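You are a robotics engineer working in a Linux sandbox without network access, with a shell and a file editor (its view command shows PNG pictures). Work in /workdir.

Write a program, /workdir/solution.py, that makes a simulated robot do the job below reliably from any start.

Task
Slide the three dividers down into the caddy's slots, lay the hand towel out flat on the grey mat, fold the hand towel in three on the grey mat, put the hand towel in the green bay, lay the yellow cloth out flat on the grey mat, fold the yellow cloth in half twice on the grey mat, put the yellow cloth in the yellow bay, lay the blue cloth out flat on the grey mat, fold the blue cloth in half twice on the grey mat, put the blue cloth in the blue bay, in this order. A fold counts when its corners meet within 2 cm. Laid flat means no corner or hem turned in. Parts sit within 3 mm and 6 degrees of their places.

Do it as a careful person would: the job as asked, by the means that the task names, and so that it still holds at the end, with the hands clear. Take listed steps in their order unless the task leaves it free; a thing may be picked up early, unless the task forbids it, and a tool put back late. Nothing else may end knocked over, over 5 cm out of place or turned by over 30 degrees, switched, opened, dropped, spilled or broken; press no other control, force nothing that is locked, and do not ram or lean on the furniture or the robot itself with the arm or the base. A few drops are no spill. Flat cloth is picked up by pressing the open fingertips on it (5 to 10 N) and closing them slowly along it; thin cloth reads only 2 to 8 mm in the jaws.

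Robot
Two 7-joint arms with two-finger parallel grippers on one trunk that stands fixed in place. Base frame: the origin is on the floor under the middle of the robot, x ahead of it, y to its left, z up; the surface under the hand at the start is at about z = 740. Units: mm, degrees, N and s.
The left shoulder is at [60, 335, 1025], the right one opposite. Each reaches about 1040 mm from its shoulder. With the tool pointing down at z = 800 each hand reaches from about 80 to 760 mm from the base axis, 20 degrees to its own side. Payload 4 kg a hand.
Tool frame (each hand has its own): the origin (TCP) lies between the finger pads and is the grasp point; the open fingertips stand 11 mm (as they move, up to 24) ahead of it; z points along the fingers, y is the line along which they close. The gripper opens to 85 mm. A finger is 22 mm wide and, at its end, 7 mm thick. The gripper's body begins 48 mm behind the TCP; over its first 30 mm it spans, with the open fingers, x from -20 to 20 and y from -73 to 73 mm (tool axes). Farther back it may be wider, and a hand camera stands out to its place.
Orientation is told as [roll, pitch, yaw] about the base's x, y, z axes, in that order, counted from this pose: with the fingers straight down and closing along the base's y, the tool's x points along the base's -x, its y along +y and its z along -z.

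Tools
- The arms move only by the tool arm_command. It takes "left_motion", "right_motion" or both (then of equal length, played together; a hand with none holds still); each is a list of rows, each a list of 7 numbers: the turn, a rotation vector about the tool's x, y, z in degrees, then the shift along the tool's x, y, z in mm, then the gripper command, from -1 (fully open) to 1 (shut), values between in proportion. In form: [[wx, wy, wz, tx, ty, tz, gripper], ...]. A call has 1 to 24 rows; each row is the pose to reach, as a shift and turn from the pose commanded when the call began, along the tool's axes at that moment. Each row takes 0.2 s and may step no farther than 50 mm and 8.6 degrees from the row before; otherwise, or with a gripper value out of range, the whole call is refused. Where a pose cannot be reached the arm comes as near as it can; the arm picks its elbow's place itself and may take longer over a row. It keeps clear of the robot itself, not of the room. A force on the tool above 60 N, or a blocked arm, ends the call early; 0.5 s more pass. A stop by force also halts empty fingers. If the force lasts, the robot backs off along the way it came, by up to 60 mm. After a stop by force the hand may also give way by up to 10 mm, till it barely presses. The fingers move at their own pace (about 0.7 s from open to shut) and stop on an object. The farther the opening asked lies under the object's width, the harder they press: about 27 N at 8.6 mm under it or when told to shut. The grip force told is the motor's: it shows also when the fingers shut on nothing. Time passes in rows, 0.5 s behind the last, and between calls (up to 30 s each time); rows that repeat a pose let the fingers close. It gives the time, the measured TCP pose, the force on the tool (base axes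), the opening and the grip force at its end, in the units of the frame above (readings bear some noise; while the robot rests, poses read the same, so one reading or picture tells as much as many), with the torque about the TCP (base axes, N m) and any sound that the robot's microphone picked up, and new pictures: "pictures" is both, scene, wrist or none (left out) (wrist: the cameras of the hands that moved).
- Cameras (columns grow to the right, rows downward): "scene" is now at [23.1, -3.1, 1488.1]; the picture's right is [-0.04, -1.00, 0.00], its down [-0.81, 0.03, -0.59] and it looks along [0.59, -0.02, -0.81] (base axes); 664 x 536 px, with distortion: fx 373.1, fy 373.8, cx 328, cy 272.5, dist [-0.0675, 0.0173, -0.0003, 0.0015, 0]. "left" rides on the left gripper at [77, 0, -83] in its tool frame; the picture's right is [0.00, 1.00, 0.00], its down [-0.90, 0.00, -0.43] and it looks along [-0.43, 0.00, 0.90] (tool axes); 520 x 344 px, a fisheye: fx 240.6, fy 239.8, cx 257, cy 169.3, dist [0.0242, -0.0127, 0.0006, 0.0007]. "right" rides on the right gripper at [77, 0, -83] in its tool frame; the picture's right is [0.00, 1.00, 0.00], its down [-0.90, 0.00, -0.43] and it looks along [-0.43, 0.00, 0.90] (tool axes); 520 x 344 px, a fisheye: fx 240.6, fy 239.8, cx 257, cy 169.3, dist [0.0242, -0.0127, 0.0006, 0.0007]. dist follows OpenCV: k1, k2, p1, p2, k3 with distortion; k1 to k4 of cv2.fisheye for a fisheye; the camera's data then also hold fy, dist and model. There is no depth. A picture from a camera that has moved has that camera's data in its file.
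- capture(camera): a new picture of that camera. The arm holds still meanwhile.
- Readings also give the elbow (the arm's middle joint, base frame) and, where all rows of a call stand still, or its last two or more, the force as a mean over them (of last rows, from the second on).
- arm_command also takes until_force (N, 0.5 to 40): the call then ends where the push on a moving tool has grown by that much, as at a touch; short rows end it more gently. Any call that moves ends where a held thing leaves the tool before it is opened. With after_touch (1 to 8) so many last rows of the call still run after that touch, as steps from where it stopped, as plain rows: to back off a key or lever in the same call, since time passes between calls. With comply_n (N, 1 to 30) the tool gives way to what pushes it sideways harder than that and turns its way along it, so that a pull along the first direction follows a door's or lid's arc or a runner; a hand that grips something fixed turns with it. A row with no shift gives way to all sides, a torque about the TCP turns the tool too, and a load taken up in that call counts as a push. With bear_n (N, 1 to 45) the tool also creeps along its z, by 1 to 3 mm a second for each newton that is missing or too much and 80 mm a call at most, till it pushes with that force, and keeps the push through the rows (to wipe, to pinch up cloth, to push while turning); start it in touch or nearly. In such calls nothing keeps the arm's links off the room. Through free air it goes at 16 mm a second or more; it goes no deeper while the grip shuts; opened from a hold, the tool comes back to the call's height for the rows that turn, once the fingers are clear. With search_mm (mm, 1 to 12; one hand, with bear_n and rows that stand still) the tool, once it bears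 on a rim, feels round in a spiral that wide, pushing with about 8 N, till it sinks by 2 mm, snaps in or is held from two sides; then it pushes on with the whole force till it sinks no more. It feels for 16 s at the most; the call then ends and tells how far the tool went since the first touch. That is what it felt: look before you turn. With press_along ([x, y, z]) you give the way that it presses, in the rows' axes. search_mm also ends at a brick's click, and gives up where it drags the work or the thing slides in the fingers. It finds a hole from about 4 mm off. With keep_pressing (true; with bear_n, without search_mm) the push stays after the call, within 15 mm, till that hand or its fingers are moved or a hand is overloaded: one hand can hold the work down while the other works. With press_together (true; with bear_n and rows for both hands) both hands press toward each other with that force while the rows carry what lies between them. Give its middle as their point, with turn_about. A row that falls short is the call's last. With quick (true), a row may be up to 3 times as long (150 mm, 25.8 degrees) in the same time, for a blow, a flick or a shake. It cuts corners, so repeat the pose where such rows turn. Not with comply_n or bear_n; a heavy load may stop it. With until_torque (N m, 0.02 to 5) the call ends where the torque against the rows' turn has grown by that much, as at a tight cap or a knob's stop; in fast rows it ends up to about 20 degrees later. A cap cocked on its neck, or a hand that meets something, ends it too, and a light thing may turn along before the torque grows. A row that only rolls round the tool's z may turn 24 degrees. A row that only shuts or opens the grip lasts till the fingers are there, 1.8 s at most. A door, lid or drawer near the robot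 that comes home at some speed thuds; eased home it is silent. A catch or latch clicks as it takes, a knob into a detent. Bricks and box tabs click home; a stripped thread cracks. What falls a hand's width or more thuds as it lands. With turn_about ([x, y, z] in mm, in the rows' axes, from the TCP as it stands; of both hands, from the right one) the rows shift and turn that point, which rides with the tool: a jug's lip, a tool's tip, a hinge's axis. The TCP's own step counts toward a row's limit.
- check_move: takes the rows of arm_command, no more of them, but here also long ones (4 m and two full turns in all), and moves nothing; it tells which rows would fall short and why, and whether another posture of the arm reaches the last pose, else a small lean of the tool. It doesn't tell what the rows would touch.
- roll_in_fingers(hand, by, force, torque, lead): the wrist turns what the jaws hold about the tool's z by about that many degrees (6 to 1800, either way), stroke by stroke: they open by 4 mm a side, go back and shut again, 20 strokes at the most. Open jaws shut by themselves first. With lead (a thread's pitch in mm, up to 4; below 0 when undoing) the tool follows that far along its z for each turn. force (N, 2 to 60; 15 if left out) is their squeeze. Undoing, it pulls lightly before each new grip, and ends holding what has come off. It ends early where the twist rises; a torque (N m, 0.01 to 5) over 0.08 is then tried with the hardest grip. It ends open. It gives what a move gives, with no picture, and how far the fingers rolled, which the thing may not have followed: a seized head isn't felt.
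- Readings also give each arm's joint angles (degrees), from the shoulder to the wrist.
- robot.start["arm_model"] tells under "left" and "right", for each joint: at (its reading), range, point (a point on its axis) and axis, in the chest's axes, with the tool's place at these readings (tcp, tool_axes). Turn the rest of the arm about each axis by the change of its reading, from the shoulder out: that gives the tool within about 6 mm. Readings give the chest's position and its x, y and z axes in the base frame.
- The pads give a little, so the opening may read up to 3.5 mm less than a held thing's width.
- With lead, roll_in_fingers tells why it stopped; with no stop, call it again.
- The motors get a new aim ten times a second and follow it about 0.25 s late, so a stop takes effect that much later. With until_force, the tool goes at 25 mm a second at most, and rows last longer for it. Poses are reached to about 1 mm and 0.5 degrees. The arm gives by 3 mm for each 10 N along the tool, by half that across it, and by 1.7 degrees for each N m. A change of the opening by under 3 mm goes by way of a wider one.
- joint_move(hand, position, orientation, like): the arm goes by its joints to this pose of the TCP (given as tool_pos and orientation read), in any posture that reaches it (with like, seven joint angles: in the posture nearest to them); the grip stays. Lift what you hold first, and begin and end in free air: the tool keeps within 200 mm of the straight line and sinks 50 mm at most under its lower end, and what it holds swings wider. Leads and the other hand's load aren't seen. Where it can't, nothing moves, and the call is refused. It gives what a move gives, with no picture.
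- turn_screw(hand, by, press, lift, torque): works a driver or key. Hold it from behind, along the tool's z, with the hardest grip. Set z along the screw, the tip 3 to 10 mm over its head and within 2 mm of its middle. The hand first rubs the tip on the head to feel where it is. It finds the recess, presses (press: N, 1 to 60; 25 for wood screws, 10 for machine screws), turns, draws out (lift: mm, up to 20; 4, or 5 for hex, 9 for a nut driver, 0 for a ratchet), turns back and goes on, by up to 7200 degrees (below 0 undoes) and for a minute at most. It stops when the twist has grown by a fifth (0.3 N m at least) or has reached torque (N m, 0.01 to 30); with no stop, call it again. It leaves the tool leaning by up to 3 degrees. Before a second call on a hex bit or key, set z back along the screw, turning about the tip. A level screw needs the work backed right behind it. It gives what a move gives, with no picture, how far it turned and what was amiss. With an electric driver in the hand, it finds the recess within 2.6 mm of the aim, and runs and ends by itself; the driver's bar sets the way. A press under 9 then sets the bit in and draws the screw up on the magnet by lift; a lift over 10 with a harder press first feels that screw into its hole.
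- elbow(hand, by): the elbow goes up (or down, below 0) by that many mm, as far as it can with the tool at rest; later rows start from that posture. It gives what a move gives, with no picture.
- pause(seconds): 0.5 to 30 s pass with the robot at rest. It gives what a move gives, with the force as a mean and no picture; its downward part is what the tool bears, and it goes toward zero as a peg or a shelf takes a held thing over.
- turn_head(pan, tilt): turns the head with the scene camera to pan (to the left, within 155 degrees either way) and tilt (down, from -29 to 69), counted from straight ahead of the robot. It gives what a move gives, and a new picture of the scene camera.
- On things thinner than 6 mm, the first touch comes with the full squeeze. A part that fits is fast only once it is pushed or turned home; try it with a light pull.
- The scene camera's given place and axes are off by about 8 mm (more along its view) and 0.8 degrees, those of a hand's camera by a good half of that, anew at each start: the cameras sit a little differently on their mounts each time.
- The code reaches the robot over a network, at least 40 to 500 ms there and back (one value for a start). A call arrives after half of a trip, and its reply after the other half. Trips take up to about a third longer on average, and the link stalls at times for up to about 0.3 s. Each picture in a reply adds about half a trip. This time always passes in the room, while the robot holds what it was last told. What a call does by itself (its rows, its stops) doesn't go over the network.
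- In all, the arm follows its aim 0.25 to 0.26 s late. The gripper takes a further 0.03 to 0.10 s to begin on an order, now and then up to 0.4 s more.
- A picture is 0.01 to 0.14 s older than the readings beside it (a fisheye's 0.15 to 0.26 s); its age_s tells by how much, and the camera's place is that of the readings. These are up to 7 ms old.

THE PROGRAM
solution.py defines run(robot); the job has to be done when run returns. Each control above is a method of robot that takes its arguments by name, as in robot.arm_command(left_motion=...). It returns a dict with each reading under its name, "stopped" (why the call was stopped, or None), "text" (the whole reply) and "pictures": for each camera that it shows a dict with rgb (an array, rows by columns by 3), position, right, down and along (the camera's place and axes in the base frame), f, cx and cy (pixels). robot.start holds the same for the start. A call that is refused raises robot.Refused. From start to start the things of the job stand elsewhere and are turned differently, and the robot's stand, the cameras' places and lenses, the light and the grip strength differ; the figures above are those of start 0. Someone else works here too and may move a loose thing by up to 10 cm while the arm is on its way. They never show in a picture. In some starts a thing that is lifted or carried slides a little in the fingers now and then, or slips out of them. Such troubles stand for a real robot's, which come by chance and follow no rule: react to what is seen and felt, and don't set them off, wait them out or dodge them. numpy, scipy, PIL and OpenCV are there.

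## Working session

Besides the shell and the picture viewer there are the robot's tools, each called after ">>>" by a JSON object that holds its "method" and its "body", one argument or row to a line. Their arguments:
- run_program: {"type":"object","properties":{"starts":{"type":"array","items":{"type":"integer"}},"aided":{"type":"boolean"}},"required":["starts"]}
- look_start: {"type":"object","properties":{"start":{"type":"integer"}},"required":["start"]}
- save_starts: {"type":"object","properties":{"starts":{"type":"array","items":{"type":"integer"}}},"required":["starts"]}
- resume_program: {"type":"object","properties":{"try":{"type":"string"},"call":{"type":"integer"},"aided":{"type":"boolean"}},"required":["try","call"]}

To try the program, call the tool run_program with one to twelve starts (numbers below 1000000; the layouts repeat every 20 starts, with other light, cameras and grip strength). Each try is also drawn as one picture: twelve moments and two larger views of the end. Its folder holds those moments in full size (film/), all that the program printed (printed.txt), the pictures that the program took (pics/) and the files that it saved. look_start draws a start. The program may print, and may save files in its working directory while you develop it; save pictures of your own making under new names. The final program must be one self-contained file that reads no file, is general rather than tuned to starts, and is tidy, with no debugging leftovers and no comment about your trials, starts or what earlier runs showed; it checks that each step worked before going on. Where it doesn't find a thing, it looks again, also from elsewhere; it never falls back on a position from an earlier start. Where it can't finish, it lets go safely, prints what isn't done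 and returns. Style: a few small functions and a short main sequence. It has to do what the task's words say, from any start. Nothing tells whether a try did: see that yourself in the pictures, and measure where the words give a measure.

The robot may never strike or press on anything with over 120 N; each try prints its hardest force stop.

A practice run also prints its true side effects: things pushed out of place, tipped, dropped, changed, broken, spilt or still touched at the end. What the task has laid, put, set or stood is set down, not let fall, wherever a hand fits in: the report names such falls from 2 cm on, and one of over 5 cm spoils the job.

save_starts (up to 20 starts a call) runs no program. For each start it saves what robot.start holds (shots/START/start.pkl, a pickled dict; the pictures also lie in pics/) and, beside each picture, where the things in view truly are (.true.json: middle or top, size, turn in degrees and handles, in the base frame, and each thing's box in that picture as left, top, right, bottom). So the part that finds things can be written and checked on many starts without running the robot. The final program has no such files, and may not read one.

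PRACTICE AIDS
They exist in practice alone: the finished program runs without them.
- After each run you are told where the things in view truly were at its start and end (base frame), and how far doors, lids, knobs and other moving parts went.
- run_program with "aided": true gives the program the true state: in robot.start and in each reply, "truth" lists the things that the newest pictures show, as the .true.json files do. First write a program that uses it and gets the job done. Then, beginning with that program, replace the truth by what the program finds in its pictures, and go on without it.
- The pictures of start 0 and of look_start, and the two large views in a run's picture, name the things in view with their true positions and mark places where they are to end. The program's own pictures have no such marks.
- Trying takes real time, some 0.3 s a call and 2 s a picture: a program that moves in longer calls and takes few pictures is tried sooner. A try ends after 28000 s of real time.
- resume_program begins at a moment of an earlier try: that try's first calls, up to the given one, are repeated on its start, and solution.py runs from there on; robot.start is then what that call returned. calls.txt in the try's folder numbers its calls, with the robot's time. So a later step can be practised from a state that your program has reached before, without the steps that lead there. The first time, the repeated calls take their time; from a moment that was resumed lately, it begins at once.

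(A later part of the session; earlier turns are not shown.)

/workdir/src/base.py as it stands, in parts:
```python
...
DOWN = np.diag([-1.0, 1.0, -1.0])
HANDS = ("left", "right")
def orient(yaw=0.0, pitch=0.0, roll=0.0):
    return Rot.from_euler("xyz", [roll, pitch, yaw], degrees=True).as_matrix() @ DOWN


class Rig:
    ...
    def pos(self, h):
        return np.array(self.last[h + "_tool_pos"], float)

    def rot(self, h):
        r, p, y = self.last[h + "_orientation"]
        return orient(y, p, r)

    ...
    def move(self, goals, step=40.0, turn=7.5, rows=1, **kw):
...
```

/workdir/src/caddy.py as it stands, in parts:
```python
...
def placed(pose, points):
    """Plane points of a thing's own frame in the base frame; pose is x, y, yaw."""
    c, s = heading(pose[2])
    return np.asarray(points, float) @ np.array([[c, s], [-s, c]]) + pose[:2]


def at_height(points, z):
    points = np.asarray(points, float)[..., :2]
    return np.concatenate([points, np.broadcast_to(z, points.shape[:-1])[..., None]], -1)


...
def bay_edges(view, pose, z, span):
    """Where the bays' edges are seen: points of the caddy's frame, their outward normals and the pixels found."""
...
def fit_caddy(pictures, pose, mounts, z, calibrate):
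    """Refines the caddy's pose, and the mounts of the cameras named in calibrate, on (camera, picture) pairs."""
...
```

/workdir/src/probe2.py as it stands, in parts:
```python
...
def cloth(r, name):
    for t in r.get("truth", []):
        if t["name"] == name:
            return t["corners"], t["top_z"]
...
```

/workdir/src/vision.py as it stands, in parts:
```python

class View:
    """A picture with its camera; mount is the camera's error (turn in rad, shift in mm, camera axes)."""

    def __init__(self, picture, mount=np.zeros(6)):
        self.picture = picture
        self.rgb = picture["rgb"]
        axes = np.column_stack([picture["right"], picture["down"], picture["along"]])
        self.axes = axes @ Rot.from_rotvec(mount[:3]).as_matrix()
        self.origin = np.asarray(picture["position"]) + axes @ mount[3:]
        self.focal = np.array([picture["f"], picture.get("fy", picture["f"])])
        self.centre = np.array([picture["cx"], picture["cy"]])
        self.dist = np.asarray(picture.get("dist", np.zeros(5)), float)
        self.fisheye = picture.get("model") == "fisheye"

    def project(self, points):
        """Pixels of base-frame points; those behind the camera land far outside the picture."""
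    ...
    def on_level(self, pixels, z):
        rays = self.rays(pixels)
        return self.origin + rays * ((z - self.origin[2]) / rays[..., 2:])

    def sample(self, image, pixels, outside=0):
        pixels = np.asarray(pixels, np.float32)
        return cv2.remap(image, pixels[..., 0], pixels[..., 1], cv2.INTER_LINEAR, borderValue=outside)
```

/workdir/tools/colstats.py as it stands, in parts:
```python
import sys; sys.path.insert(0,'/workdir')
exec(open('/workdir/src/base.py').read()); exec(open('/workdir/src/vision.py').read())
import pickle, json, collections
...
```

```bash
cd /workdir; cat > tools/t_cal2.py <<'EOF'
for f in ['base','vision','caddy']: exec(open(f'/workdir/src/{f}.py').read())
import pickle,time
np.set_printoptions(suppress=True,precision=2,linewidth=160)
for run,s in [('005_start0',0),('005_start21',1)]:
    S=pickle.load(open(f'/workdir/runs/{run}/shots.pkl','rb'))
    p,m=pickle.load(open(f'/workdir/runs/{run}/cal.pkl','rb'))
    # per-view free pose, common intrinsics
    for cam,idx in [('left',range(4)),('right',[4,5,6,7,8,15,19])]:
        E=[bay_edges(View(S[i][1],m[cam]),p,744,4) for i in idx]
        def f(x,intr):
            out=[]
            for k,i in enumerate(idx):
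                v=View(S[i][1],m[cam]+x[6+6*k:12+6*k])
                if intr: v.focal=v.focal*(1+x[0]/100); v.centre=v.centre+x[1:3]; v.dist=v.dist+np.array([x[3],0,0,0])
                pts,n,px=E[k]; seen=v.on_level(px,744)
                gap=((placed([0,0,-p[2]],seen[:,:2]-p[:2])-pts)*n).sum(1)
                out.append(gap*240/np.linalg.norm(seen-v.origin,axis=1)-x[5])
            return np.concatenate(out)
        for intr in (0,1):
            r=least_squares(f,np.zeros(6+6*len(E)),args=(intr,),loss='soft_l1',f_scale=.3,x_scale='jac',max_nfev=15)
            print(cam,intr,np.median(np.abs(r.fun)).round(3),r.x[:6])
        d=r.x[6:].reshape(-1,6).copy(); d[:,:3]=np.degrees(d[:,:3]); print(d-d.mean(0))
    for i in range(4):
        h,pic,L=S[i]; r,pp,y=L[h+'_orientation']; R=orient(y,pp,r)
        print(R.T@(pic['position']-L[h+'_tool_pos']), R.T@pic['along']*100, R.T@pic['right']*100)
EOF
python3 tools/t_cal2.py
```

```text
left 0 0.144 [-82.37  29.04 179.17  71.58 194.01  -0.37]
left 1 0.142 [   0.46   -0.21    1.69    0.   -447.09   -0.38]
[[-0.33  0.14  0.05 -1.83 -2.38 -1.28]
 [-0.11 -0.16  0.    1.22 -0.35 -0.07]
 [ 0.47  0.05 -0.02  0.14  3.13  1.41]
 [-0.02 -0.03 -0.03  0.47 -0.4  -0.06]]
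right 0 0.158 [ -54.33  -72.25 -107.91   61.9    87.86   -0.38]
right 1 0.149 [  0.44   0.99   0.4   -0.   -64.06  -0.39]
[[-0.29 -0.07 -0.    0.33 -1.3  -0.82]
 [ 0.07  0.26  0.16 -0.81  0.13  0.34]
 [ 0.47 -0.13 -0.04  0.48  1.65  0.01]
 [-0.02  0.03  0.06 -0.52 -0.34  0.38]
 [-0.13 -0.07 -0.09  0.22 -0.29 -0.4 ]
 [-0.09  0.16 -0.05 -0.35 -0.28  0.14]
 [-0.02 -0.18 -0.04  0.65  0.44  0.35]]
[ 75.7   0.4 -81.4] [-42.9    0.02  90.33] [  0.03 100.    -0.01]
[ 76.1   -1.1  -81.57] [-43.16   0.17  90.21] [ -0.08 100.    -0.23]
[ 77.87  -0.63 -81.3 ] [-43.25  -0.09  90.16] [ -0.04 100.     0.09]
[ 76.3   -1.04 -81.4 ] [-43.14   0.19  90.22] [  0.02 100.    -0.19]
left 0 0.154 [   2.13  -13.26   31.28   -8.68 -101.05   -0.33]
left 1 0.151 [ 1.04  0.91  2.01 -0.   33.89 -0.33]
[[-0.22  0.07 -0.1  -1.78 -1.6  -0.85]
 [-0.05  0.   -0.16  0.67 -0.63 -0.31]
 [ 0.36  0.12 -0.03 -0.28  2.94  1.26]
 [-0.1  -0.19  0.29  1.38 -0.72 -0.11]]
right 0 0.165 [  19.39   60.02   -1.2    37.08 -102.35   -0.5 ]
right 1 0.16 [   0.45    0.19   -0.36   -0.   -105.41   -0.5 ]
[[-0.1  -0.06  0.01  0.2  -0.51 -0.35]
 [-0.05  0.23  0.1  -1.11 -0.36  0.07]
 [ 0.36 -0.11 -0.02  0.68  1.12 -0.29]
 [-0.11  0.09  0.01 -0.29 -0.55 -0.21]
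 [-0.06 -0.03  0.    0.56 -0.05 -0.62]
 [-0.01  0.07 -0.05 -0.36  0.09  0.07]
 [-0.03 -0.19 -0.05  0.32  0.27  1.33]]
[ 75.6   0.8 -81.3] [-43.02   0.02  90.27] [ -0.01 100.    -0.03]
[ 76.03  -0.83 -81.3 ] [-43.01  -0.03  90.28] [ -0.05 100.     0.01]
[ 77.93  -0.63 -81.47] [-43.06  -0.05  90.26] [  0.04 100.     0.06]
[ 76.63  -0.85 -81.6 ] [-43.06   0.08  90.26] [  0.02 100.    -0.07]
```

```bash
cd /workdir; cat > tools/t_cal3.py <<'EOF'
for f in ['base','vision','caddy']: exec(open(f'/workdir/src/{f}.py').read())
import pickle,time
np.set_printoptions(suppress=True,precision=2,linewidth=200)
for run,s in [('005_start0',0),('005_start21',1)]:
    S=pickle.load(open(f'/workdir/runs/{run}/shots.pkl','rb'))
    o=[]
    for i in range(len(S)):
        h,pic,L=S[i]; r,pp,y=L[h+'_orientation']; R=orient(y,pp,r)
        A=np.column_stack([pic['right'],pic['down'],pic['along']])
        N=np.array([[0,1,0],[-.9034,0,-.4289],[-.4289,0,.9034]]).T
        Rc=A@N.T
        o.append(np.r_[pic['position']-L[h+'_tool_pos']-Rc@[77,0,-83], Rot.from_matrix(Rc@R.T).as_rotvec(degrees=True)])
    print(np.array(o)[[0,1,2,3,4,5,6,7,9,13,16,20]])
o=[]
for s in range(20):
    d=pickle.load(open(f'/workdir/shots/{s}/start.pkl','rb'))
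    o.append(np.concatenate([d['pictures'][h]['position']-d[h+'_tool_pos']-DOWN@[77,0,-83] for h in HANDS]+[d['left_tool_pos'][:2]]))
print(np.array(o)[:10])
EOF
python3 tools/t_cal3.py
```

```text
[[ 1.31  0.43 -1.59  0.   -0.01  0.02]
 [ 1.16  0.96 -1.21  0.19  0.1  -0.05]
 [ 0.76  0.51 -1.39  0.13  0.2  -0.02]
 [ 0.87  0.94 -1.39  0.16  0.11  0.01]
 [-0.1  -0.07  0.21  0.01  0.04 -0.01]
 [-0.8  -0.47  0.23 -0.05  0.12  0.03]
 [-0.84 -0.14  0.02 -0.    0.17 -0.05]
 [-0.68 -0.1   0.18 -0.04  0.1   0.02]
 [-0.35 -0.03  0.02  0.05  0.03 -0.01]
 [-0.77 -0.57  0.37 -0.08  0.14  0.05]
 [-0.71 -0.11  0.31 -0.01  0.11  0.05]
 [-0.26 -0.08  0.05  0.05 -0.02  0.02]]
[[ 1.52  0.81 -1.59  0.02 -0.08 -0.01]
 [ 1.05  0.91 -1.6   0.08 -0.02 -0.03]
 [ 0.94  0.37 -1.4   0.07  0.08  0.02]
 [ 0.77  0.53 -1.26  0.11  0.04  0.02]
 [-0.42 -0.51  0.37  0.04 -0.11  0.03]
 [-0.44 -0.3   0.06 -0.04  0.04 -0.02]
 [-0.5   0.09 -0.08 -0.01  0.11  0.01]
 [-0.48 -0.23  0.2  -0.08 -0.03 -0.04]
 [-0.55 -0.05  0.25 -0.   -0.06 -0.07]
 [-0.38 -0.35 -0.06 -0.03  0.04  0.  ]
 [-0.3   0.17  0.42 -0.12  0.02  0.05]
 [-0.71 -0.14  0.28  0.04 -0.13 -0.03]]
[[  1.1   0.3  -1.6  -0.6  -0.2   0.  515.3 173.1]
 [  1.1  -0.3  -1.2  -0.3   0.3   0.  317.7 562.5]
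 [  0.5   0.4  -1.   -0.2  -0.7   0.1 408.8 648.7]
 [  0.3  -0.9  -1.8   0.    0.4   0.  441.5 610.9]
 [ -0.7   0.3  -1.1   0.5  -0.4   0.1 319.1 562.9]
 [  1.3  -0.5  -1.5  -0.7   0.2   0.2 490.4 234.7]
 [ -0.6   0.   -0.9   0.7   0.    0.1 317.8 564.9]
 [ -0.8   0.6  -1.4   0.4  -0.3   0.1 489.4 236.6]
 [ -0.8  -0.5  -1.4  -0.5   0.4  -0.6 516.7 168.5]
 [  0.9  -1.1  -1.5  -0.2   0.4  -0.1 517.4 165.5]]
```

```bash
cd /workdir; cat > tools/t_cal4.py <<'EOF'
for f in ['base','vision','caddy']: exec(open(f'/workdir/src/{f}.py').read())
import pickle,time
np.set_printoptions(suppress=True,precision=2,linewidth=200)
N=np.array([[0,1,0],[-.9034,0,-.4289],[-.4289,0,.9034]]).T
for run,s in [('005_start0',0),('005_start21',1)]:
    S=pickle.load(open(f'/workdir/runs/{run}/shots.pkl','rb'))
    p0,m0=pickle.load(open(f'/workdir/runs/{run}/cal.pkl','rb'))
    for mode in (0,1,2):
        P=[]
        for h,pic,L in S:
            r,pp,y=L[h+'_orientation']; R=orient(y,pp,r); pic=dict(pic)
            A=np.column_stack([pic['right'],pic['down'],pic['along']])
            if mode==1: pic['position']=L[h+'_tool_pos']+A@N.T@[77,0,-83]
            if mode==2:
                pic['position']=L[h+'_tool_pos']+R@[77,0,-83]; pic['right'],pic['down'],pic['along']=(R@N).T
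            P.append((h,pic))
        p,m,e,n,b=fit_caddy(P[4:21:1],p0,m0,744,['right'])
        d=np.array([fit_caddy([q],p,m,744,[])[0]-p for q in P[4:]])
        print(mode,p,round(e,3),d.std(0))
EOF
python3 tools/t_cal4.py
```

```text
0 [ 441.4  -165.01    0.06] 0.352 [0.36 0.21 0.05]
1 [ 442.01 -164.95    0.05] 0.332 [0.35 0.21 0.05]
2 [ 442.23 -165.03    0.05] 0.316 [0.33 0.22 0.05]
0 [ 441.67 -165.29    0.11] 0.311 [0.41 0.4  0.05]
1 [ 442.08 -165.13    0.1 ] 0.321 [0.42 0.36 0.05]
2 [ 442.1  -165.15    0.09] 0.322 [0.45 0.39 0.07]
```

```bash
cd /workdir; cat > tools/t_slot.py <<'EOF'
for f in ['base','vision','caddy']: exec(open(f'/workdir/src/{f}.py').read())
import pickle,time
np.set_printoptions(suppress=True,precision=2,linewidth=200)
run='005_start0'
S=pickle.load(open(f'/workdir/runs/{run}/shots.pkl','rb'))
p0,m=pickle.load(open(f'/workdir/runs/{run}/cal.pkl','rb'))
ims=[]
for i,c in [(9,(13,0)),(13,(13,0)),(17,(13,175)),(20,(-161,0))]:
    p=fit_caddy([S[i][:2]],p0,m,744,[])[0]
    v=View(S[i][1],m['right'])
    g=np.stack(np.meshgrid(np.arange(-14,14,1/16)+c[0],np.arange(-14,14,1/16)+c[1]),-1)
    px=v.project(at_height(placed(p,g),774)).astype(np.float32)
    im=cv2.remap(v.rgb,px[...,0],px[...,1],cv2.INTER_CUBIC)
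    for k in range(-14,14,2):
        u=(k+14)*16
        col=(255,0,0) if k==0 else (0,0,0)
        for j in range(-14,14,2): cv2.circle(im,(u,(j+14)*16),1,(255,0,0) if k==0 or j==0 else (0,0,0),-1)
    ims.append(im)
cv2.imwrite('/workdir/view/m.png',np.hstack(ims)[:,:,::-1])
EOF
python3 tools/t_slot.py
```

```text
(no output)
```

View /workdir/view/m.png

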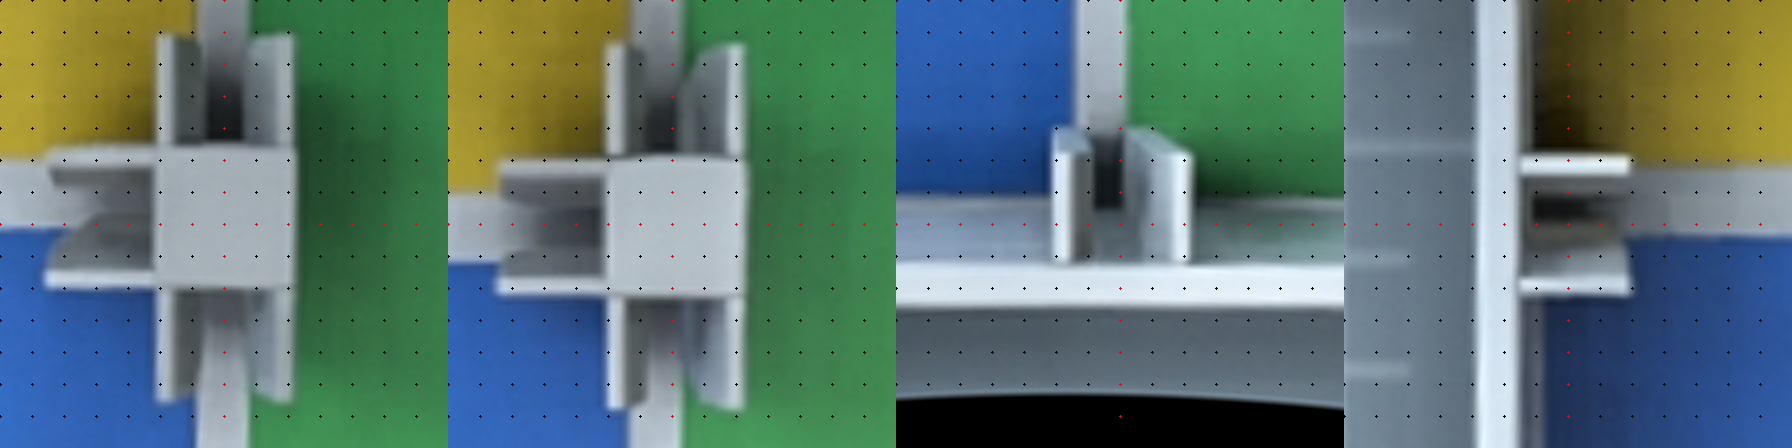

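```bash
cd /workdir
cat > src/probe4.py <<'EOF'

def run(robot):
    R = Rig(robot)
    np.set_printoptions(suppress=True,precision=1,linewidth=200)
    R.move({"right": ([350, -450, 1020], orient(-30)), "left": ([455, -73, 850], orient(90))})
    p0=R.pos("left"); acc=np.zeros(3)
    def step(d,n=1,**k):
        nonlocal acc
        acc=acc+R.rot("left")@np.array(d,float)
        R.last=robot.arm_command(left_motion=[[0,0,0,*d,-1]]*n,**k)
        print(d,R.pos("left")-p0-acc,R.last["left_orientation"])
    for i in range(3): step([0,0,0])
    for i in range(4): step([0.5,0,0])
    for i in range(4): step([0,-0.5,0])
    for i in range(4): step([0,0,5])
    for i in range(3): step([0,0,-5])
    for i in range(2): step([30,0,0]); step([-30,0,0])
    for i in range(2): step([0,0,0],5)
    print(R.last["text"][:900])
EOF
cat src/base.py src/probe4.py > solution.py
```

```text
(no output)
```

>>> {"method": "run_program", "body": {
  "starts": [0]
}}

```text
start 0: the program ran to its end; ended at 33 s after 25 calls; force stops 0; side effects: none; picture: runs/006_start0/film.png
truly, at the start (base frame, mm): divider middle [627.0, 308.0, 759.0], turned -86.0 degrees; divider middle [664.0, 311.0, 759.0], turned -86.0 degrees; divider middle [702.0, 313.0, 759.0], turned -86.0 degrees; hand towel middle [724.0, 56.0, 756.0]; grey mat top [660.0, -40.0, 740.0], turned 90.0 degrees; green bay top [531.0, -165.0, 744.0], turned -90.0 degrees; yellow cloth middle [752.0, -295.0, 760.0]; yellow bay top [366.0, -255.0, 744.0], turned -90.0 degrees; blue cloth middle [697.0, -147.0, 759.0]; blue bay top [366.0, -75.0, 744.0], turned -90.0 degrees; cloth caddy middle [442.0, -165.0, 757.0], turned -90.0 degrees; divider holder middle [664.0, 311.0, 748.0], turned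 -86.0 degrees
truly, at the end (base frame, mm): divider middle [627.0, 308.0, 759.0], turned -86.0 degrees; divider middle [664.0, 311.0, 759.0], turned -86.0 degrees; divider middle [702.0, 313.0, 759.0], turned -86.0 degrees; hand towel middle [724.0, 56.0, 756.0]; grey mat top [660.0, -40.0, 740.0], turned 90.0 degrees; green bay top [531.0, -165.0, 744.0], turned -90.0 degrees; yellow cloth middle [752.0, -295.0, 760.0]; yellow bay top [366.0, -255.0, 744.0], turned -90.0 degrees; blue cloth middle [697.0, -147.0, 759.0]; blue bay top [366.0, -75.0, 744.0], turned -90.0 degrees; cloth caddy middle [442.0, -165.0, 757.0], turned -90.0 degrees; orange t-shirt middle [396.0, -517.0, 766.0]; shirt basket middle [520.0, -525.0, 765.0], turned -90.0 degrees; orange t-shirt middle [635.0, -509.0, 770.0]; divider holder middle [664.0, 311.0, 748.0], turned -86.0 degrees
[0, 0, 0] [ 0.  -0.1  0.1] [0.0, 0.2, 89.9]
[0, 0, 0] [ 0.  -0.1  0.1] [0.0, 0.2, 89.9]
[0, 0, 0] [ 0.  -0.1  0.1] [0.0, 0.2, 89.9]
[0.5, 0, 0] [0.  0.4 0.1] [0.0, 0.2, 89.9]
[0.5, 0, 0] [ 0.  -0.2  0.3] [0.0, 0.2, 89.9]
[0.5, 0, 0] [0.  0.4 0.3] [0.0, 0.2, 89.9]
[0.5, 0, 0] [-0.1 -0.3 -0.9] [0.0, 0.2, 89.9]
[0, -0.5, 0] [ 0.5  0.1 -0.7] [0.0, 0.2, 89.9]
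[0, -0.5, 0] [-0.2  0.1 -0.8] [0.0, 0.2, 89.9]
[0, -0.5, 0] [ 0.5  0.2 -0.7] [0.0, 0.2, 89.9]
[0, -0.5, 0] [-0.2  0.1 -0.8] [0.0, 0.2, 89.9]
[0, 0, 5] [ 0.  -0.4 -1.2] [0.1, 0.2, 89.9]
[0, 0, 5] [ 0.6  0.2 -0.9] [0.0, 0.2, 89.9]
[0, 0, 5] [ 0.5  0.2 -0.9] [0.1, 0.2, 89.9]
[0, 0, 5] [ 0.4  0.3 -1. ] [0.1, 0.2, 89.9]
[0, 0, -5] [ 0.4  0.1 -0.6] [0.0, 0.3, 89.9]
[0, 0, -5] [ 0.2  0.3 -0.3] [0.0, 0.3, 89.9]
[0, 0, -5] [ 0.1 -0.6 -0.3] [0.0, 0.2, 89.9]
[30, 0, 0] [ 0.6 -1.   0.6] [0.1, 0.0, 90.0]
[-30, 0, 0] [ 0.6 -0.5  0.7] [0.0, 0.2, 89.9]
[30, 0, 0] [ 0.8 -0.3 -0.3] [0.1, 0.0, 90.0]
[-30, 0, 0] [1.2 0.  0.1] [0.0, 0.1, 90.0]
[0, 0, 0] [ 1.1 -0.2 -0.2] [0.1, 0.0, 90.0]
[0, 0, 0] [ 1.1 -0.2 -0.2] [0.1, 0.0, 90.0]
clock: 32.3
left_tool_pos: [457.9, -75.1, 845.6]
left_orientation: [0.1, 0.0, 90.0]
left_contact_force: [0.3, -0.2, -0.1]
left_mean force: [-0.1, 0.15, 0.06]
left_wrist_torque: [-0.02, 0.02, -0.01]
left_width: 85.1
left_grasp_force: 0.1
left_joint angles: [39.8, 46.2, -10.5, 75.8, 8.8, 58.8, 38.4]
left_elbow: [295.9, 140.9, 1319.0]
right_tool_pos: [349.5, -449.7, 1020.3]
right_orientation: [-0.1, -0.2, -29.7]
right_contact_force: [-0.5, 0.0, 0.8]
right_mean force: [0.13, 0.1, -0.11]
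right_wrist_torque: [0.01, -0.02, 0.02]
right_width: 85.1
right_grasp_force: 0.0
right_joint angles: [-43.9, 3.6, -22.5, 108.2, 1.6, 68.3, 171.1]
right_elbow: [74.1, -350.2, 1445.5]
left joints allow a turn about the tool's z of: [170.0, -250.0]
chest position: [-0.0, 0.2, 1025.0]
chest axes: [[1.0, 0.0, 0.0], [0.0, 1.0, 0.0], [0.0, 0.0, 1.0]]
head pan, tilt: [-2.2, 54.1]
```

```bash
cd /workdir; mkdir -p old; mv src/probe*.py old/; cp src/base.py old/base0.py
cat > src/base.py <<'EOF'
"""Slides three dividers into the caddy, then spreads, folds and stows the hand towel and two cloths.

Lengths are in mm and angles in degrees. A hand's pose is [x, y, z, roll, pitch, yaw], as the robot reads it;
a thing's pose on the table is [x, y, yaw].
"""
import cv2
import numpy as np
from scipy import ndimage
from scipy.optimize import least_squares, minimize
from scipy.spatial.transform import Rotation

HANDS = ("left", "right")
SIDE = {"left": 1, "right": -1}
SHOULDER = {"left": np.array([60.0, 335.0, 1025.0]), "right": np.array([60.0, -335.0, 1025.0])}
PARK = {"left": np.array([330.0, 560.0, 1020.0, 0, 0, 130.0]), "right": np.array([380.0, -400.0, 1020.0, 0, 0, -110.0])}
WRIST, ARM_SPAN = 310.0, 718.0      # from the TCP to the wrist; the farthest that the wrist is sent from its shoulder
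TIP = 23.0                          # the nearly shut fingertips stand this far ahead of the TCP
OPEN = 85.0


class Trouble(Exception):
    """A step did not work out."""


# ---------------------------------------------------------------- geometry

def heading(degrees):
    return np.array([np.cos(np.radians(degrees)), np.sin(np.radians(degrees))])


def bearing(vector):
    return np.degrees(np.arctan2(vector[1], vector[0]))


def wrap(degrees, period=360):
    return (degrees + period / 2) % period - period / 2


def length(vectors):
    return np.linalg.norm(vectors, axis=-1)


def unit(vector):
    return vector / (length(vector) + 1e-9)


def placed(pose, points):
    """Plane points, given in the frame of a thing at pose, in the base frame."""
    c, s = heading(pose[2])
    return np.asarray(points, float) @ np.array([[c, s], [-s, c]]) + pose[:2]


def local(pose, points):
    """The inverse of placed."""
    return placed([0, 0, -pose[2]], np.asarray(points, float)[..., :2] - pose[:2])


def at_height(points, z):
    points = np.asarray(points, float)[..., :2]
    return np.concatenate([points, np.broadcast_to(z, points.shape[:-1])[..., None]], -1)


def grid(low, high, cell):
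    return np.stack(np.meshgrid(*[np.arange(a, b + cell / 2, cell) for a, b in zip(low, high)], indexing="ij"), -1)


def tool_axes(pose):
    return Rotation.from_euler("xyz", pose[3:], degrees=True).as_matrix() @ np.diag([-1.0, 1.0, -1.0])


def shifted(pose, dx=0.0, dy=0.0, dz=0.0):
    return np.asarray(pose, float) + [dx, dy, dz, 0, 0, 0]


def wind(hand, pose):
    """How far the wrist is wound, 0 to 360: at either end its last joint meets a stop."""
    return (SIDE[hand] * (pose[5] - bearing(pose[:2] - SHOULDER[hand][:2])) + 10) % 360


def strain(hand, pose):
    """0 for a pose that the arm reaches with ease, else about how many mm or degrees are lacking."""
    span = length(pose[:3] - WRIST * tool_axes(pose)[:, 2] - SHOULDER[hand])
    return max(span - ARM_SPAN, 0) + max(290 - span, 0) + max(abs(wind(hand, pose) - 183) - 150, 0)
EOF
cat > src/rig.py <<'EOF'


# ---------------------------------------------------------------- the robot

class Rig:
    """The robot, driven by poses in the base frame."""

    def __init__(self, robot):
        self.robot, self.last = robot, robot.start
        self.opening = dict.fromkeys(HANDS, OPEN)
        self.mounts = {camera: np.zeros(6) for camera in (*HANDS, "scene")}
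        self.seats = {}
        for hand in HANDS:
            picture, pose = robot.start["pictures"][hand], self.pose(hand)
            self.seats[hand] = np.array([picture["position"] - pose[:3], *[picture[k] for k in AXES]]) @ tool_axes(pose)

    def pose(self, hand):
        return np.array([*self.last[hand + "_tool_pos"], *self.last[hand + "_orientation"]], float)

    def width(self, hand):
        return self.last[hand + "_width"]

    def force(self, hand):
        return np.array(self.last.get(hand + "_mean force", self.last[hand + "_contact_force"]), float)

    def unwound(self, hand, poses):
        """The hand's pose and then these, with yaws that lead the wrist round the way that is free."""
        path = np.vstack([self.pose(hand), poses])
        winds = np.array([wind(hand, pose) for pose in path])
        guess = 185 - self.last[hand + "_joint angles"][6]
        winds[0] = guess + wrap(winds[0] - guess)
        for i in range(1, len(path)):
            short = wrap(path[i, 5] - path[i - 1, 5])
            near = winds[i - 1] + SIDE[hand] * short
            winds[i] = near + wrap(winds[i] - near) if abs(short) < 20 else winds[i]
            path[i, 5] = path[i - 1, 5] + short + SIDE[hand] * 360 * round((winds[i] - near) / 360)
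        return path

    def move(self, goals, speed=220.0, opening=None, rest=0, **options):
        """Takes the hands together through their poses (one or a list each). Tells why it stopped early, or None."""
        paths = {hand: self.unwound(hand, poses) for hand, poses in goals.items()}
        steps = [np.diff(path, axis=0) for path in paths.values()]
        counts = np.max([np.maximum(length(s[:, :3]) / (0.2 * speed), length(s[:, 3:]) / 7.0) for s in steps], axis=0)
        marks = np.concatenate([i + np.arange(1, n + 1) / n for i, n in enumerate(np.ceil(counts + 1e-6))])
        marks = np.concatenate([marks, marks[-1:].repeat(rest)])
        self.opening.update({hand: opening for hand in goals if opening is not None})
        for part in np.array_split(marks, -(-len(marks) // 24)):
            rows = {hand: self.rows(hand, [[np.interp(t, range(len(path)), c) for c in path.T] for t in part])
                    for hand, path in paths.items()}
            if self.command(rows, **options):
                break
        return self.last["stopped"]

    def rows(self, hand, poses):
        """Rows for arm_command; if the arm lags far behind the first pose, the gap is closed bit by bit."""
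        now = self.pose(hand)
        axes, rows = tool_axes(now), []
        for pose in np.asarray(poses):
            turn = Rotation.from_matrix(axes.T @ tool_axes(pose)).as_rotvec(degrees=True)
            row = np.concatenate([turn, (pose[:3] - now[:3]) @ axes])
            before = rows[-1] if rows else np.zeros(6)
            step = row - before
            rows.append(before + step / max(1.0, length(step[:3]) / 8.4, length(step[3:]) / 49.0))
        return [[*map(float, row), grip_command(self.opening[hand])] for row in rows]

    def command(self, rows, **options):
        self.last = self.robot.arm_command(**{hand + "_motion": r for hand, r in rows.items()}, **options)
        return self.last["stopped"]

    def grip(self, hands, opening, rows=2, **options):
        """Moves the fingers to an opening, over so many rows, with the hands at rest."""
        ramps = {hand: np.linspace(self.opening[hand], opening, rows + 1)[1:] for hand in hands}
        self.opening.update(dict.fromkeys(hands, opening))
        return self.command({hand: [[0.0] * 6 + [grip_command(w)] for w in [*ramp, opening]]
                             for hand, ramp in ramps.items()}, **options)

    def picture(self, camera):
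        """A new picture; a hand's camera is placed by the hand's own reading, so that seeing and moving agree."""
        picture = dict(self.robot.capture(camera=camera)["pictures"][camera])
        if camera in HANDS:
            pose = self.pose(camera)
            seat = self.seats[camera] @ tool_axes(pose).T
            picture.update(zip(AXES, seat[1:]), position=pose[:3] + seat[0])
        return picture

    def look(self, camera):
        return View(self.picture(camera), self.mounts[camera])

    def viewpoint(self, hand, eye, yaw, pitch=0.0):
        """The hand's pose that has its camera at eye."""
        pose = np.array([0, 0, 0, 0, pitch, yaw], float)
        pose[:3] = eye - tool_axes(pose) @ self.seats[hand][0]
        return pose

    def travel(self, goals, clear, **options):
        """Moves the hands by way of the height clear, or higher."""
        routes = {}
        for hand, goal in goals.items():
            now = self.pose(hand)
            routes[hand] = [shifted(now, dz=max(clear - now[2], 0)), shifted(goal, dz=max(clear - goal[2], 0)), goal]
        return self.move(routes, **options)


def grip_command(opening):
    return float(np.clip(1 - 2 * opening / OPEN, -1, 1))
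EOF
python3 - <<'EOF'
s=open('/workdir/src/vision.py').read()
s=s.replace('\n\nclass View:','\n\n# ---------------------------------------------------------------- pictures\n\nAXES = ("right", "down", "along")\n\n\nclass View:',1)
s=s.replace('Rot.from','Rotation.from').replace('np.column_stack([picture["right"], picture["down"], picture["along"]])','np.column_stack([picture[k] for k in AXES])').replace("        self.picture = picture\n","")
s=s[:s.index('    def sample')]+'''    def sample(self, image, points, outside=0):
        """The values of image, a picture of this camera, at a grid of base-frame points."""
        pixels = self.project(points).astype(np.float32)
        return cv2.remap(image, pixels[..., 0], pixels[..., 1], cv2.INTER_LINEAR, borderValue=outside)


def tint(rgb, colour):
    """How strongly each pixel has this colour: 0 or less for grey, over 0.2 for a bay or a cloth."""
    r, g, b = np.moveaxis(rgb.astype(np.float32), -1, 0)
    lead = {"green": g - np.maximum(r, b), "blue": np.minimum(b - g, (b - r) / 2),
            "yellow": (np.minimum(r, g) - b - 1.5 * np.abs(r - g)) * 0.8}[colour]
    return lead / (np.maximum(np.maximum(r, g), b) + 8)


def darkness(rgb):
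    """1 where a pixel is as dark as a divider, 0 where it is as light as the mat or a bay."""
    light = rgb.max(-1).astype(np.float32)
    return np.clip((0.68 - light / np.percentile(light, 70)) / 0.25, 0, 1)


def best_match(image, points, pattern, reach, yaws):
    """The pose at which pattern (weights as a function of its own plane points) fits an image over a grid of points."""
    cell = points[1, 0, 0] - points[0, 0, 0]
    rim = np.round(np.asarray(reach) / cell).astype(int)
    padded = cv2.copyMakeBorder(image.astype(np.float32), rim[0], rim[0], rim[1], rim[1], cv2.BORDER_CONSTANT)
    around, best = grid(-rim * cell, rim * cell, cell), (None, -np.inf)
    for yaw in yaws:
        weights = pattern(local([0, 0, yaw], around)).astype(np.float32)
        score = cv2.matchTemplate(padded, weights, cv2.TM_CCORR) / weights.clip(0).sum()
        spot = np.unravel_index(score.argmax(), score.shape)
        if score[spot] > best[1]:
            best = (np.array([*points[spot], yaw], float), score[spot])
    return best
'''
open('/workdir/src/vision.py','w').write(s)
EOF
cat > src/caddy.py <<'EOF'


# ---------------------------------------------------------------- the caddy

# In the caddy's own frame: each bay's middle and half sizes, and the poses of the dividers in their slots.
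BAYS = {"green": ((89.0, 0.0), (74.0, 177.0)), "yellow": ((-76.0, -90.0), (87.0, 87.0)),
        "blue": ((-76.0, 90.0), (87.0, 87.0))}
SLOTS = ((13.0, -91.0, 90.0), (-77.6, 0.0, 0.0), (13.0, 91.0, 90.0))
CADDY_HALF = np.array([167.0, 181.0])
POST = np.array([13.0, 0.0])
FLOOR, RIM = 4.0, 34.0              # heights over the mat
TABLE = grid((100, -800), (1100, 800), 5.0)


def rough_caddy(view, z):
    """The caddy's pose from the pattern of its bays, and the share of that pattern that is seen."""
    top = view.sample(view.rgb, at_height(TABLE, z))
    return best_match(np.dstack([tint(top, colour) > 0.17 for colour in BAYS]), TABLE,
                      lambda p: np.dstack([(np.abs(p - mid) < half).all(-1) for mid, half in BAYS.values()]),
                      (250, 250), range(-180, 180, 4))


def bay_edges(view, pose, z, span):
    """The bays' edges in a picture: points in the caddy's frame, their outward normals, the pixels where they show."""
    found = []
    eye, steps, light = local(pose, view.origin), np.linspace(-span, span, 41), view.rgb.max(2)
    for colour, (mid, half) in BAYS.items():
        strength = tint(view.rgb, colour)
        for axis, sign in ((0, 1), (0, -1), (1, 1), (1, -1)):
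            normal = np.eye(2)[axis] * sign
            along = np.arange(14 - half[1 - axis], half[1 - axis] - 13, 8.0)
            points = mid + normal * half[axis] + np.outer(along, np.eye(2)[1 - axis])
            if CADDY_HALF[axis] - 8 < points[0] @ normal < eye @ normal:
                continue
            points = points[length(points - POST) > 25]
            lines = at_height(placed(pose, points[:, None] + steps[:, None] * normal), z)
            for point, line, row, lit in zip(points, view.project(lines), view.sample(strength, lines, np.nan),
                                             view.sample(light, lines)):
                level = row[:5].mean()
                if level > 0.17 and np.isfinite(row).all() and row[-3:].min() < level / 3 and lit.min() > 0.55 * lit[0]:
                    k = np.argmax(row < level / 2)
                    share = (row[k - 1] - level / 2) / (row[k - 1] - row[k])
                    found.append((point, normal, line[k - 1] + share * (line[k] - line[k - 1])))
    return [np.array(column) for column in zip(*found)]


def fit_caddy(pictures, pose, z, mount, calibrate=False, spans=(22, 8, 4)):
    """The caddy's pose from one camera's pictures, with that camera's mount; the pose is None if they don't fit."""
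    def unpack(x):
        return x[:3], x[4:] if calibrate else mount

    def misfit(x):
        pose, mount = unpack(x)
        errors = [mount / ([0.02] * 3 + [12.0] * 3), [x[3] + 0.4]]
        for picture, (points, normals, pixels) in edges:
            view = View(picture, mount)
            seen = view.on_level(pixels, z)
            gaps = ((local(pose, seen) - points) * normals).sum(1)
            errors.append(gaps * view.focal[0] / length(seen - view.origin) - x[3])
        return np.concatenate(errors)

    x = np.concatenate([pose, [0.0], mount if calibrate else []])
    for span in spans:
        edges = [(p, bay_edges(View(p, unpack(x)[1]), x[:3], z, span)) for p in pictures]
        edges = [(picture, found) for picture, found in edges if found]
        fit = least_squares(misfit, x, loss="soft_l1", f_scale=0.4, x_scale="jac", max_nfev=25)
        x = fit.x
    sound = len(fit.fun) > 45 * len(pictures) and np.median(np.abs(fit.fun)) < 0.8
    return unpack(x) if sound else (None, mount)


class Room:
    """What is known of the workplace."""

    def __init__(self, rig):
        self.rig = rig
        self.mat = 740.0
        self.caddy = None

    def park(self, *hands):
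        self.rig.travel({hand: PARK[hand] for hand in hands}, self.mat + 130, opening=OPEN)

    def find_caddy(self):
        """Finds the caddy with the head's camera, turning the head if need be."""
        for pan, tilt in (self.rig.last["head pan, tilt"], (0, 55), (-30, 50), (30, 50)):
            self.rig.last = self.rig.robot.turn_head(pan=pan, tilt=tilt)
            pose, share = rough_caddy(self.rig.look("scene"), self.mat + FLOOR)
            if share > 0.45:
                self.caddy = pose
                return
        raise Trouble("the caddy is not to be seen")

    def feel_floor(self, hand):
        """Learns the mat's height by touching the floor of the green bay."""
        spot = placed(self.caddy, BAYS["green"][0])
        above = np.array([*spot, self.mat + 70, 0, 0, bearing(spot - SHOULDER[hand][:2]) + SIDE[hand] * 70])
        self.rig.travel({hand: above}, self.mat + 130, opening=0)
        if not self.rig.move({hand: shifted(above, dz=-80)}, speed=20, until_force=3):
            raise Trouble("the caddy's floor was not felt")
        self.mat = self.rig.pose(hand)[2] + 0.3 * self.rig.force(hand)[2] - TIP - FLOOR
        self.rig.move({hand: above}, opening=OPEN)

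    def calibrate(self, hand):
        """Learns how a hand's camera sits on its mount from four views of the caddy."""
        rig, pictures = self.rig, []
        away = bearing(self.caddy[:2] - SHOULDER[hand][:2])
        for out, aside, height, turn in ((-130, 0, 230, 50), (-40, -110, 180, 130), (70, 0, 230, 200), (-40, 110, 180, 270)):
            eye = at_height(placed([*self.caddy[:2], away], (out, aside * SIDE[hand])), self.mat + height)
            rig.move({hand: rig.viewpoint(hand, eye, away + SIDE[hand] * turn)}, opening=OPEN, rest=1)
            pictures.append(rig.picture(hand))
        pose, rig.mounts[hand] = fit_caddy(pictures, self.caddy, self.mat + FLOOR, rig.mounts[hand], True, (30, 12, 6, 4))
        if pose is not None:
            self.caddy = pose
        return pose is not None

    def survey(self):
        """Finds the caddy and the mat's height, and calibrates the three cameras on the caddy."""
        self.park(*HANDS)
        self.find_caddy()
        self.feel_floor("right")
        for hand in ("right", "left"):
            for _ in range(3):
                done = self.calibrate(hand)
                self.park(hand)
                if done:
                    break
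                self.find_caddy()
            else:
                raise Trouble(f"the {hand} camera could not be calibrated")
EOF
cat > src/dividers.py <<'EOF'


# ---------------------------------------------------------------- the dividers

PLATE = np.array([86.0, 15.0])      # half the length and half the height of a divider
PLATE_LEAN = 15.0                   # the hand leans so far along a divider that it holds, for reach
PLATE_GRASP = 24.0                  # the TCP's height over a held divider's middle


def dark_bars(view, points, z):
    """Dark shapes about as long as a divider, as (pose, breadth), in a view of the level z."""
    top = view.sample(view.rgb, at_height(points, z), (255, 255, 255))
    grey = np.max([tint(top, colour) for colour in BAYS], axis=0) < 0.2
    labels, count = ndimage.label((darkness(top) > 0.6) & grey)
    bars = []
    for label in np.nonzero(np.bincount(labels.ravel())[1:] > 25)[0] + 1:
        middle, sizes, angle = cv2.minAreaRect(points[labels == label].astype(np.float32))
        if 150 < max(sizes) < 225:
            bars.append((np.array([*middle, angle + 90 * (sizes[1] > sizes[0])]), min(sizes)))
    return bars


def plate_in_plane(view, frame, z, turns=range(-24, 25, 2)):
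    """Where a divider shows in the upright plane through frame (x, y, yaw): along it, over z, its slope; and how well."""
    def rim(p):
        beyond = (np.abs(p) - PLATE).max(-1)
        return np.where(np.abs(beyond - 0.5) < 5, np.sign(0.5 - beyond), 0)

    def contrast(pose, gap=2.5):
        inner, outer = (ndimage.map_coordinates(smooth, (placed(pose, border + k * gap * normals) - points[0, 0]).T, order=1)
                        for k in (-1, 1))
        return np.mean(inner - outer)

    points = grid((-150, -50), (150, 50), 1.0)
    dark = darkness(view.sample(view.rgb, at_height(placed(frame, points * [1, 0]), z + points[..., 1]), (255, 255, 255)))
    smooth = ndimage.gaussian_filter(dark, 1.5)
    long, short = [u for u in np.linspace(-80, 80, 21) if abs(u) > 20], np.linspace(-10, 10, 8)
    normals = np.array([(0, k) for k in (-1, 1) for _ in long] + [(k, 0) for k in (-1, 1) for _ in short])
    border = normals * (PLATE + 0.7) + np.array([(u, 0) for u in long] * 2 + [(0, v) for v in short] * 2)
    rough, _ = best_match(dark, points, rim, (95, 60), turns)
    fit = minimize(lambda pose: -contrast(pose), rough, method="Nelder-Mead",
                   options={"initial_simplex": rough + np.vstack([np.zeros(3), np.eye(3)]), "xatol": 0.02})
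    return fit.x, -fit.fun


def easiest(hand, poses):
    return min(poses, key=lambda pose: strain(hand, pose) + 0.01 * abs(wind(hand, pose) - 170))


def find_divider(room):
    """The pose and the breadth, seen from above, of a divider that is not yet in the caddy."""
    rig = room.rig
    level = room.mat + FLOOR + PLATE[1]
    blobs = [pose for pose, _ in dark_bars(rig.look("scene"), grid((200, -600), (950, 650), 2.0), level)
             if (np.abs(local(room.caddy, pose)) > CADDY_HALF).any()]
    for guess in sorted(blobs, key=lambda pose: length(pose[:2] - (500, 200))):
        for _ in range(3):
            rig.travel({"left": easiest("left", [
                rig.viewpoint("left", at_height(guess[:2] - 25 * heading(yaw), level + 190), yaw)
                for yaw in (guess[2], guess[2] + 180)])}, room.mat + 110, opening=OPEN, rest=1)
            bars = [bar for bar in dark_bars(rig.look("left"), grid(guess[:2] - 190, guess[:2] + 190, 1.0), level) if bar[1] < 45]
            if not bars:
                break
            pose, breadth = min(bars, key=lambda bar: length(bar[0][:2] - guess[:2]))
            if length(pose[:2] - guess[:2]) < 25:
                return pose, breadth
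            guess = pose
    raise Trouble("no divider is to be seen")


def holding_pose(pose, z):
    """The left hand's pose for an upright divider with its middle at pose and z."""
    return easiest("left", [np.array([*(pose[:2] - 6 * heading(yaw + 180)), z + PLATE_GRASP, 0, PLATE_LEAN, yaw])
                            for yaw in (pose[2], pose[2] + 180)])


def take_divider(room):
    rig = room.rig
    pose, breadth = find_divider(room)
    hold = holding_pose(pose, room.mat + FLOOR + PLATE[1])
    rig.move({"left": shifted(hold, dz=28)}, opening=26)
    if not rig.move({"left": hold}, speed=40, until_force=5):
        rig.grip(["left"], 0, rows=4)
    rig.move({"left": shifted(rig.pose("left"), dz=48)}, speed=80)
    if not 0.8 < rig.width("left") < 6:
        rig.grip(["left"], 26)
        raise Trouble("the divider was missed")


def side_view(room, frame, z):
    """Brings the right hand's camera to look at a divider from the side."""
    rig = room.rig
    poses = [rig.viewpoint("right", at_height(placed([*frame[:2], yaw], (-25, side * 175)), z + 165), yaw)
             for yaw in (frame[2], frame[2] + 180) for side in (-1, 1)]
    pose = min(poses, key=lambda p: 10 * strain("right", p) + length(p[:3] - SHOULDER["right"]))
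    rig.travel({"right": pose}, room.mat + 130, opening=OPEN, rest=1)


def insert_divider(room, slot):
    """Tips one end of the held divider into its slot, slides it up to the post, levels it and pushes it home."""
    rig = room.rig
    home = room.mat + FLOOR + PLATE[1]
    hover = home + 2 * PLATE[1] + 12

    def slot_frame(caddy):
        frame = np.array([*placed(caddy, slot[:2]), caddy[2] + slot[2]])
        frame[2] += 180 * (heading(frame[2]) @ (placed(caddy, POST) - frame[:2]) < 0)
        return frame

    def carrying(along, z, slope):
        """The hand's pose that has the divider's middle so far toward the post, at z, with that end sloping up."""
        offset = placed([0, 0, slope - seen[2]], local(seen * [1, 1, 0], grasp))
        pitch = now[4] + facing * (seen[2] - slope)
        return np.array([*placed(frame, (along + offset[0], 0)), z + offset[1], 0, pitch, frame[2] + 90 - 90 * facing])

    frame = slot_frame(room.caddy)
    rig.travel({"left": holding_pose(frame, hover)}, hover + PLATE_GRASP + 10, speed=160, rest=1)
    side_view(room, frame, hover)
    for overshoot in (0.7, 1.7, -0.3):
        poses = {}
        for hand in HANDS:
            picture = rig.picture(hand)
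            poses[hand], _ = fit_caddy([picture], room.caddy, room.mat + FLOOR, rig.mounts[hand])
            if poses[hand] is None:
                raise Trouble("the caddy is not where it was")
        room.caddy, now = poses["left"], rig.pose("left")
        frame = slot_frame(room.caddy)
        facing = np.sign(heading(now[5]) @ heading(frame[2]))
        grasp = np.array([local(frame, now)[0], now[2]])
        plane = slot_frame(poses["right"])
        plane[:2] = placed(plane, (0, local(frame, now)[1]))
        seen, score = plate_in_plane(View(picture, rig.mounts["right"]), plane, hover)
        seen[1] += hover
        print("seen", seen, score, poses, grasp, local(frame, now))
        if score < 0.3:
            raise Trouble("the divider is not seen in the hand")
        rim = home + 2 * PLATE[1]
        rig.move({"left": [carrying(-3, rim + 9, -3), carrying(-3, rim - 0.5, -3), carrying(overshoot, rim - 0.5, -3),
                           carrying(overshoot, rim - 5, 0), carrying(0, rim - 10, 0)]}, speed=10, rest=2)
        print("force", rig.force("left"), rig.last["left_wrist_torque"], rig.last["stopped"], rig.pose("left") - carrying(0, rim - 10, 0))
        if rig.force("left")[2] < 8 and not rig.last["stopped"]:
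            rig.move({"left": carrying(0, home - 6, 0)}, speed=20, until_force=12)
            print("home", rig.force("left"), rig.last["stopped"], rig.pose("left") - carrying(0, home, 0))
            if rig.pose("left")[2] < carrying(0, home + 4, 0)[2]:
                rig.grip(["left"], 24)
                rig.move({"left": shifted(rig.pose("left"), dz=45)}, speed=100)
                print("after", plate_in_plane(rig.look("right"), plane, home))
                return
        rig.move({"left": carrying(0, hover, 0)}, speed=50, rest=1)
    raise Trouble("the divider does not go in")


def fit_dividers(room):
    for slot in SLOTS:
        take_divider(room)
        insert_divider(room, slot)
        room.park("right")
        room.park("left")
EOF
cat > src/dev.py <<'EOF'


# ---- development only
import pickle, time, sys, os, builtins, traceback
np.set_printoptions(suppress=True, precision=1, linewidth=220)
_log = open("log.txt", "w"); _t0 = time.time(); _n = [0]; _clock = [0.0]
def print(*a, **k):
    builtins.print("[%d %.0fs r%.0f]" % (_n[0], _clock[0], time.time() - _t0), *a, file=_log, flush=True)
class Spy:
    def __init__(self, robot):
        self._r = robot; self.start = robot.start; self.Refused = robot.Refused; self.truth = robot.start.get("truth"); self.calls = open("spy.txt", "w")
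    def __getattr__(self, name):
        f = getattr(self._r, name)
        def call(**k):
            _n[0] += 1
            r = f(**k)
            _clock[0] = r.get("clock", _clock[0])
            if r.get("truth"): self.truth = r["truth"]
            if name == "capture":
                return r
            if name != "check_move":
                builtins.print(_n[0], name, {a: (len(b) if "motion" in a else b) for a, b in k.items()}, r.get("clock"), *[(r[h + "_tool_pos"], r[h + "_orientation"], r[h + "_contact_force"], r[h + "_width"], r[h + "_grasp_force"], r[h + "_joint angles"]) for h in HANDS if h + "_motion" in k or k.get("hand") == h], r["stopped"], file=self.calls, flush=True)
                odd = [l for l in r["text"].split("\n") if not l.startswith(("left", "right", "clock", "chest", "head", "stopped in row"))]
                if odd: print("TEXT", odd)
                if r["stopped"] and "as much as was asked" not in r["stopped"]: print("STOP", r["stopped"])
            return r
        return call
os.makedirs("v", exist_ok=True)
_pic = Rig.picture
def _picture(self, camera):
    p = _pic(self, camera)
    pickle.dump((camera, p, self.mounts[camera], {k: v for k, v in self.last.items() if k not in ("pictures", "text", "arm_model")}, dict(self.opening)), open("v/%04d.pkl" % _n[0], "wb"))
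    return p
Rig.picture = _picture
def save_state(room, tag):
    d = {k: v for k, v in room.__dict__.items() if k != "rig"}
    pickle.dump((d, room.rig.mounts, room.rig.seats, dict(room.rig.opening)), open("state_%s.pkl" % tag, "wb"))
    print("STATE", tag)
def load_state(robot, path):
    d, mounts, seats, opening = pickle.load(open(path, "rb"))
    rig = Rig.__new__(Rig); rig.robot = robot; rig.last = robot.start; rig.mounts, rig.seats, rig.opening = mounts, seats, opening
    room = Room(rig); room.__dict__.update(d)
    if "left_tool_pos" not in rig.last:
        rig.last = robot.pause(seconds=0.5)
    return room
def run(robot):
    try:
        dev(Spy(robot))
    except Exception:
        print(traceback.format_exc()); builtins.print(traceback.format_exc()[-600:])
EOF
cat > build.sh <<'EOF'
#!/bin/bash
# usage: build.sh experiment.py   (dev build)  |  build.sh (final build)
cd /workdir/src
parts=""; for f in base vision rig caddy dividers cloth main; do [ -f $f.py ] && parts="$parts $f.py"; done
if [ -n "$1" ]; then cat $parts dev.py ../exp/$1 > ../solution.py; else cat $parts > ../solution.py; fi
python3 -m py_compile ../solution.py && wc -l ../solution.py
EOF
chmod +x build.sh; mkdir -p exp; cat > exp/div.py <<'EOF'
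def dev(robot):
    room = Room(Rig(robot))
    room.survey()
    print(room.mat, room.caddy, {h: np.r_[np.degrees(m[:3]), m[3:]] for h, m in room.rig.mounts.items()})
    save_state(room, "survey")
    fit_dividers(room)
    save_state(room, "div")
EOF
./build.sh div.py
```

```text
613 ../solution.py
```

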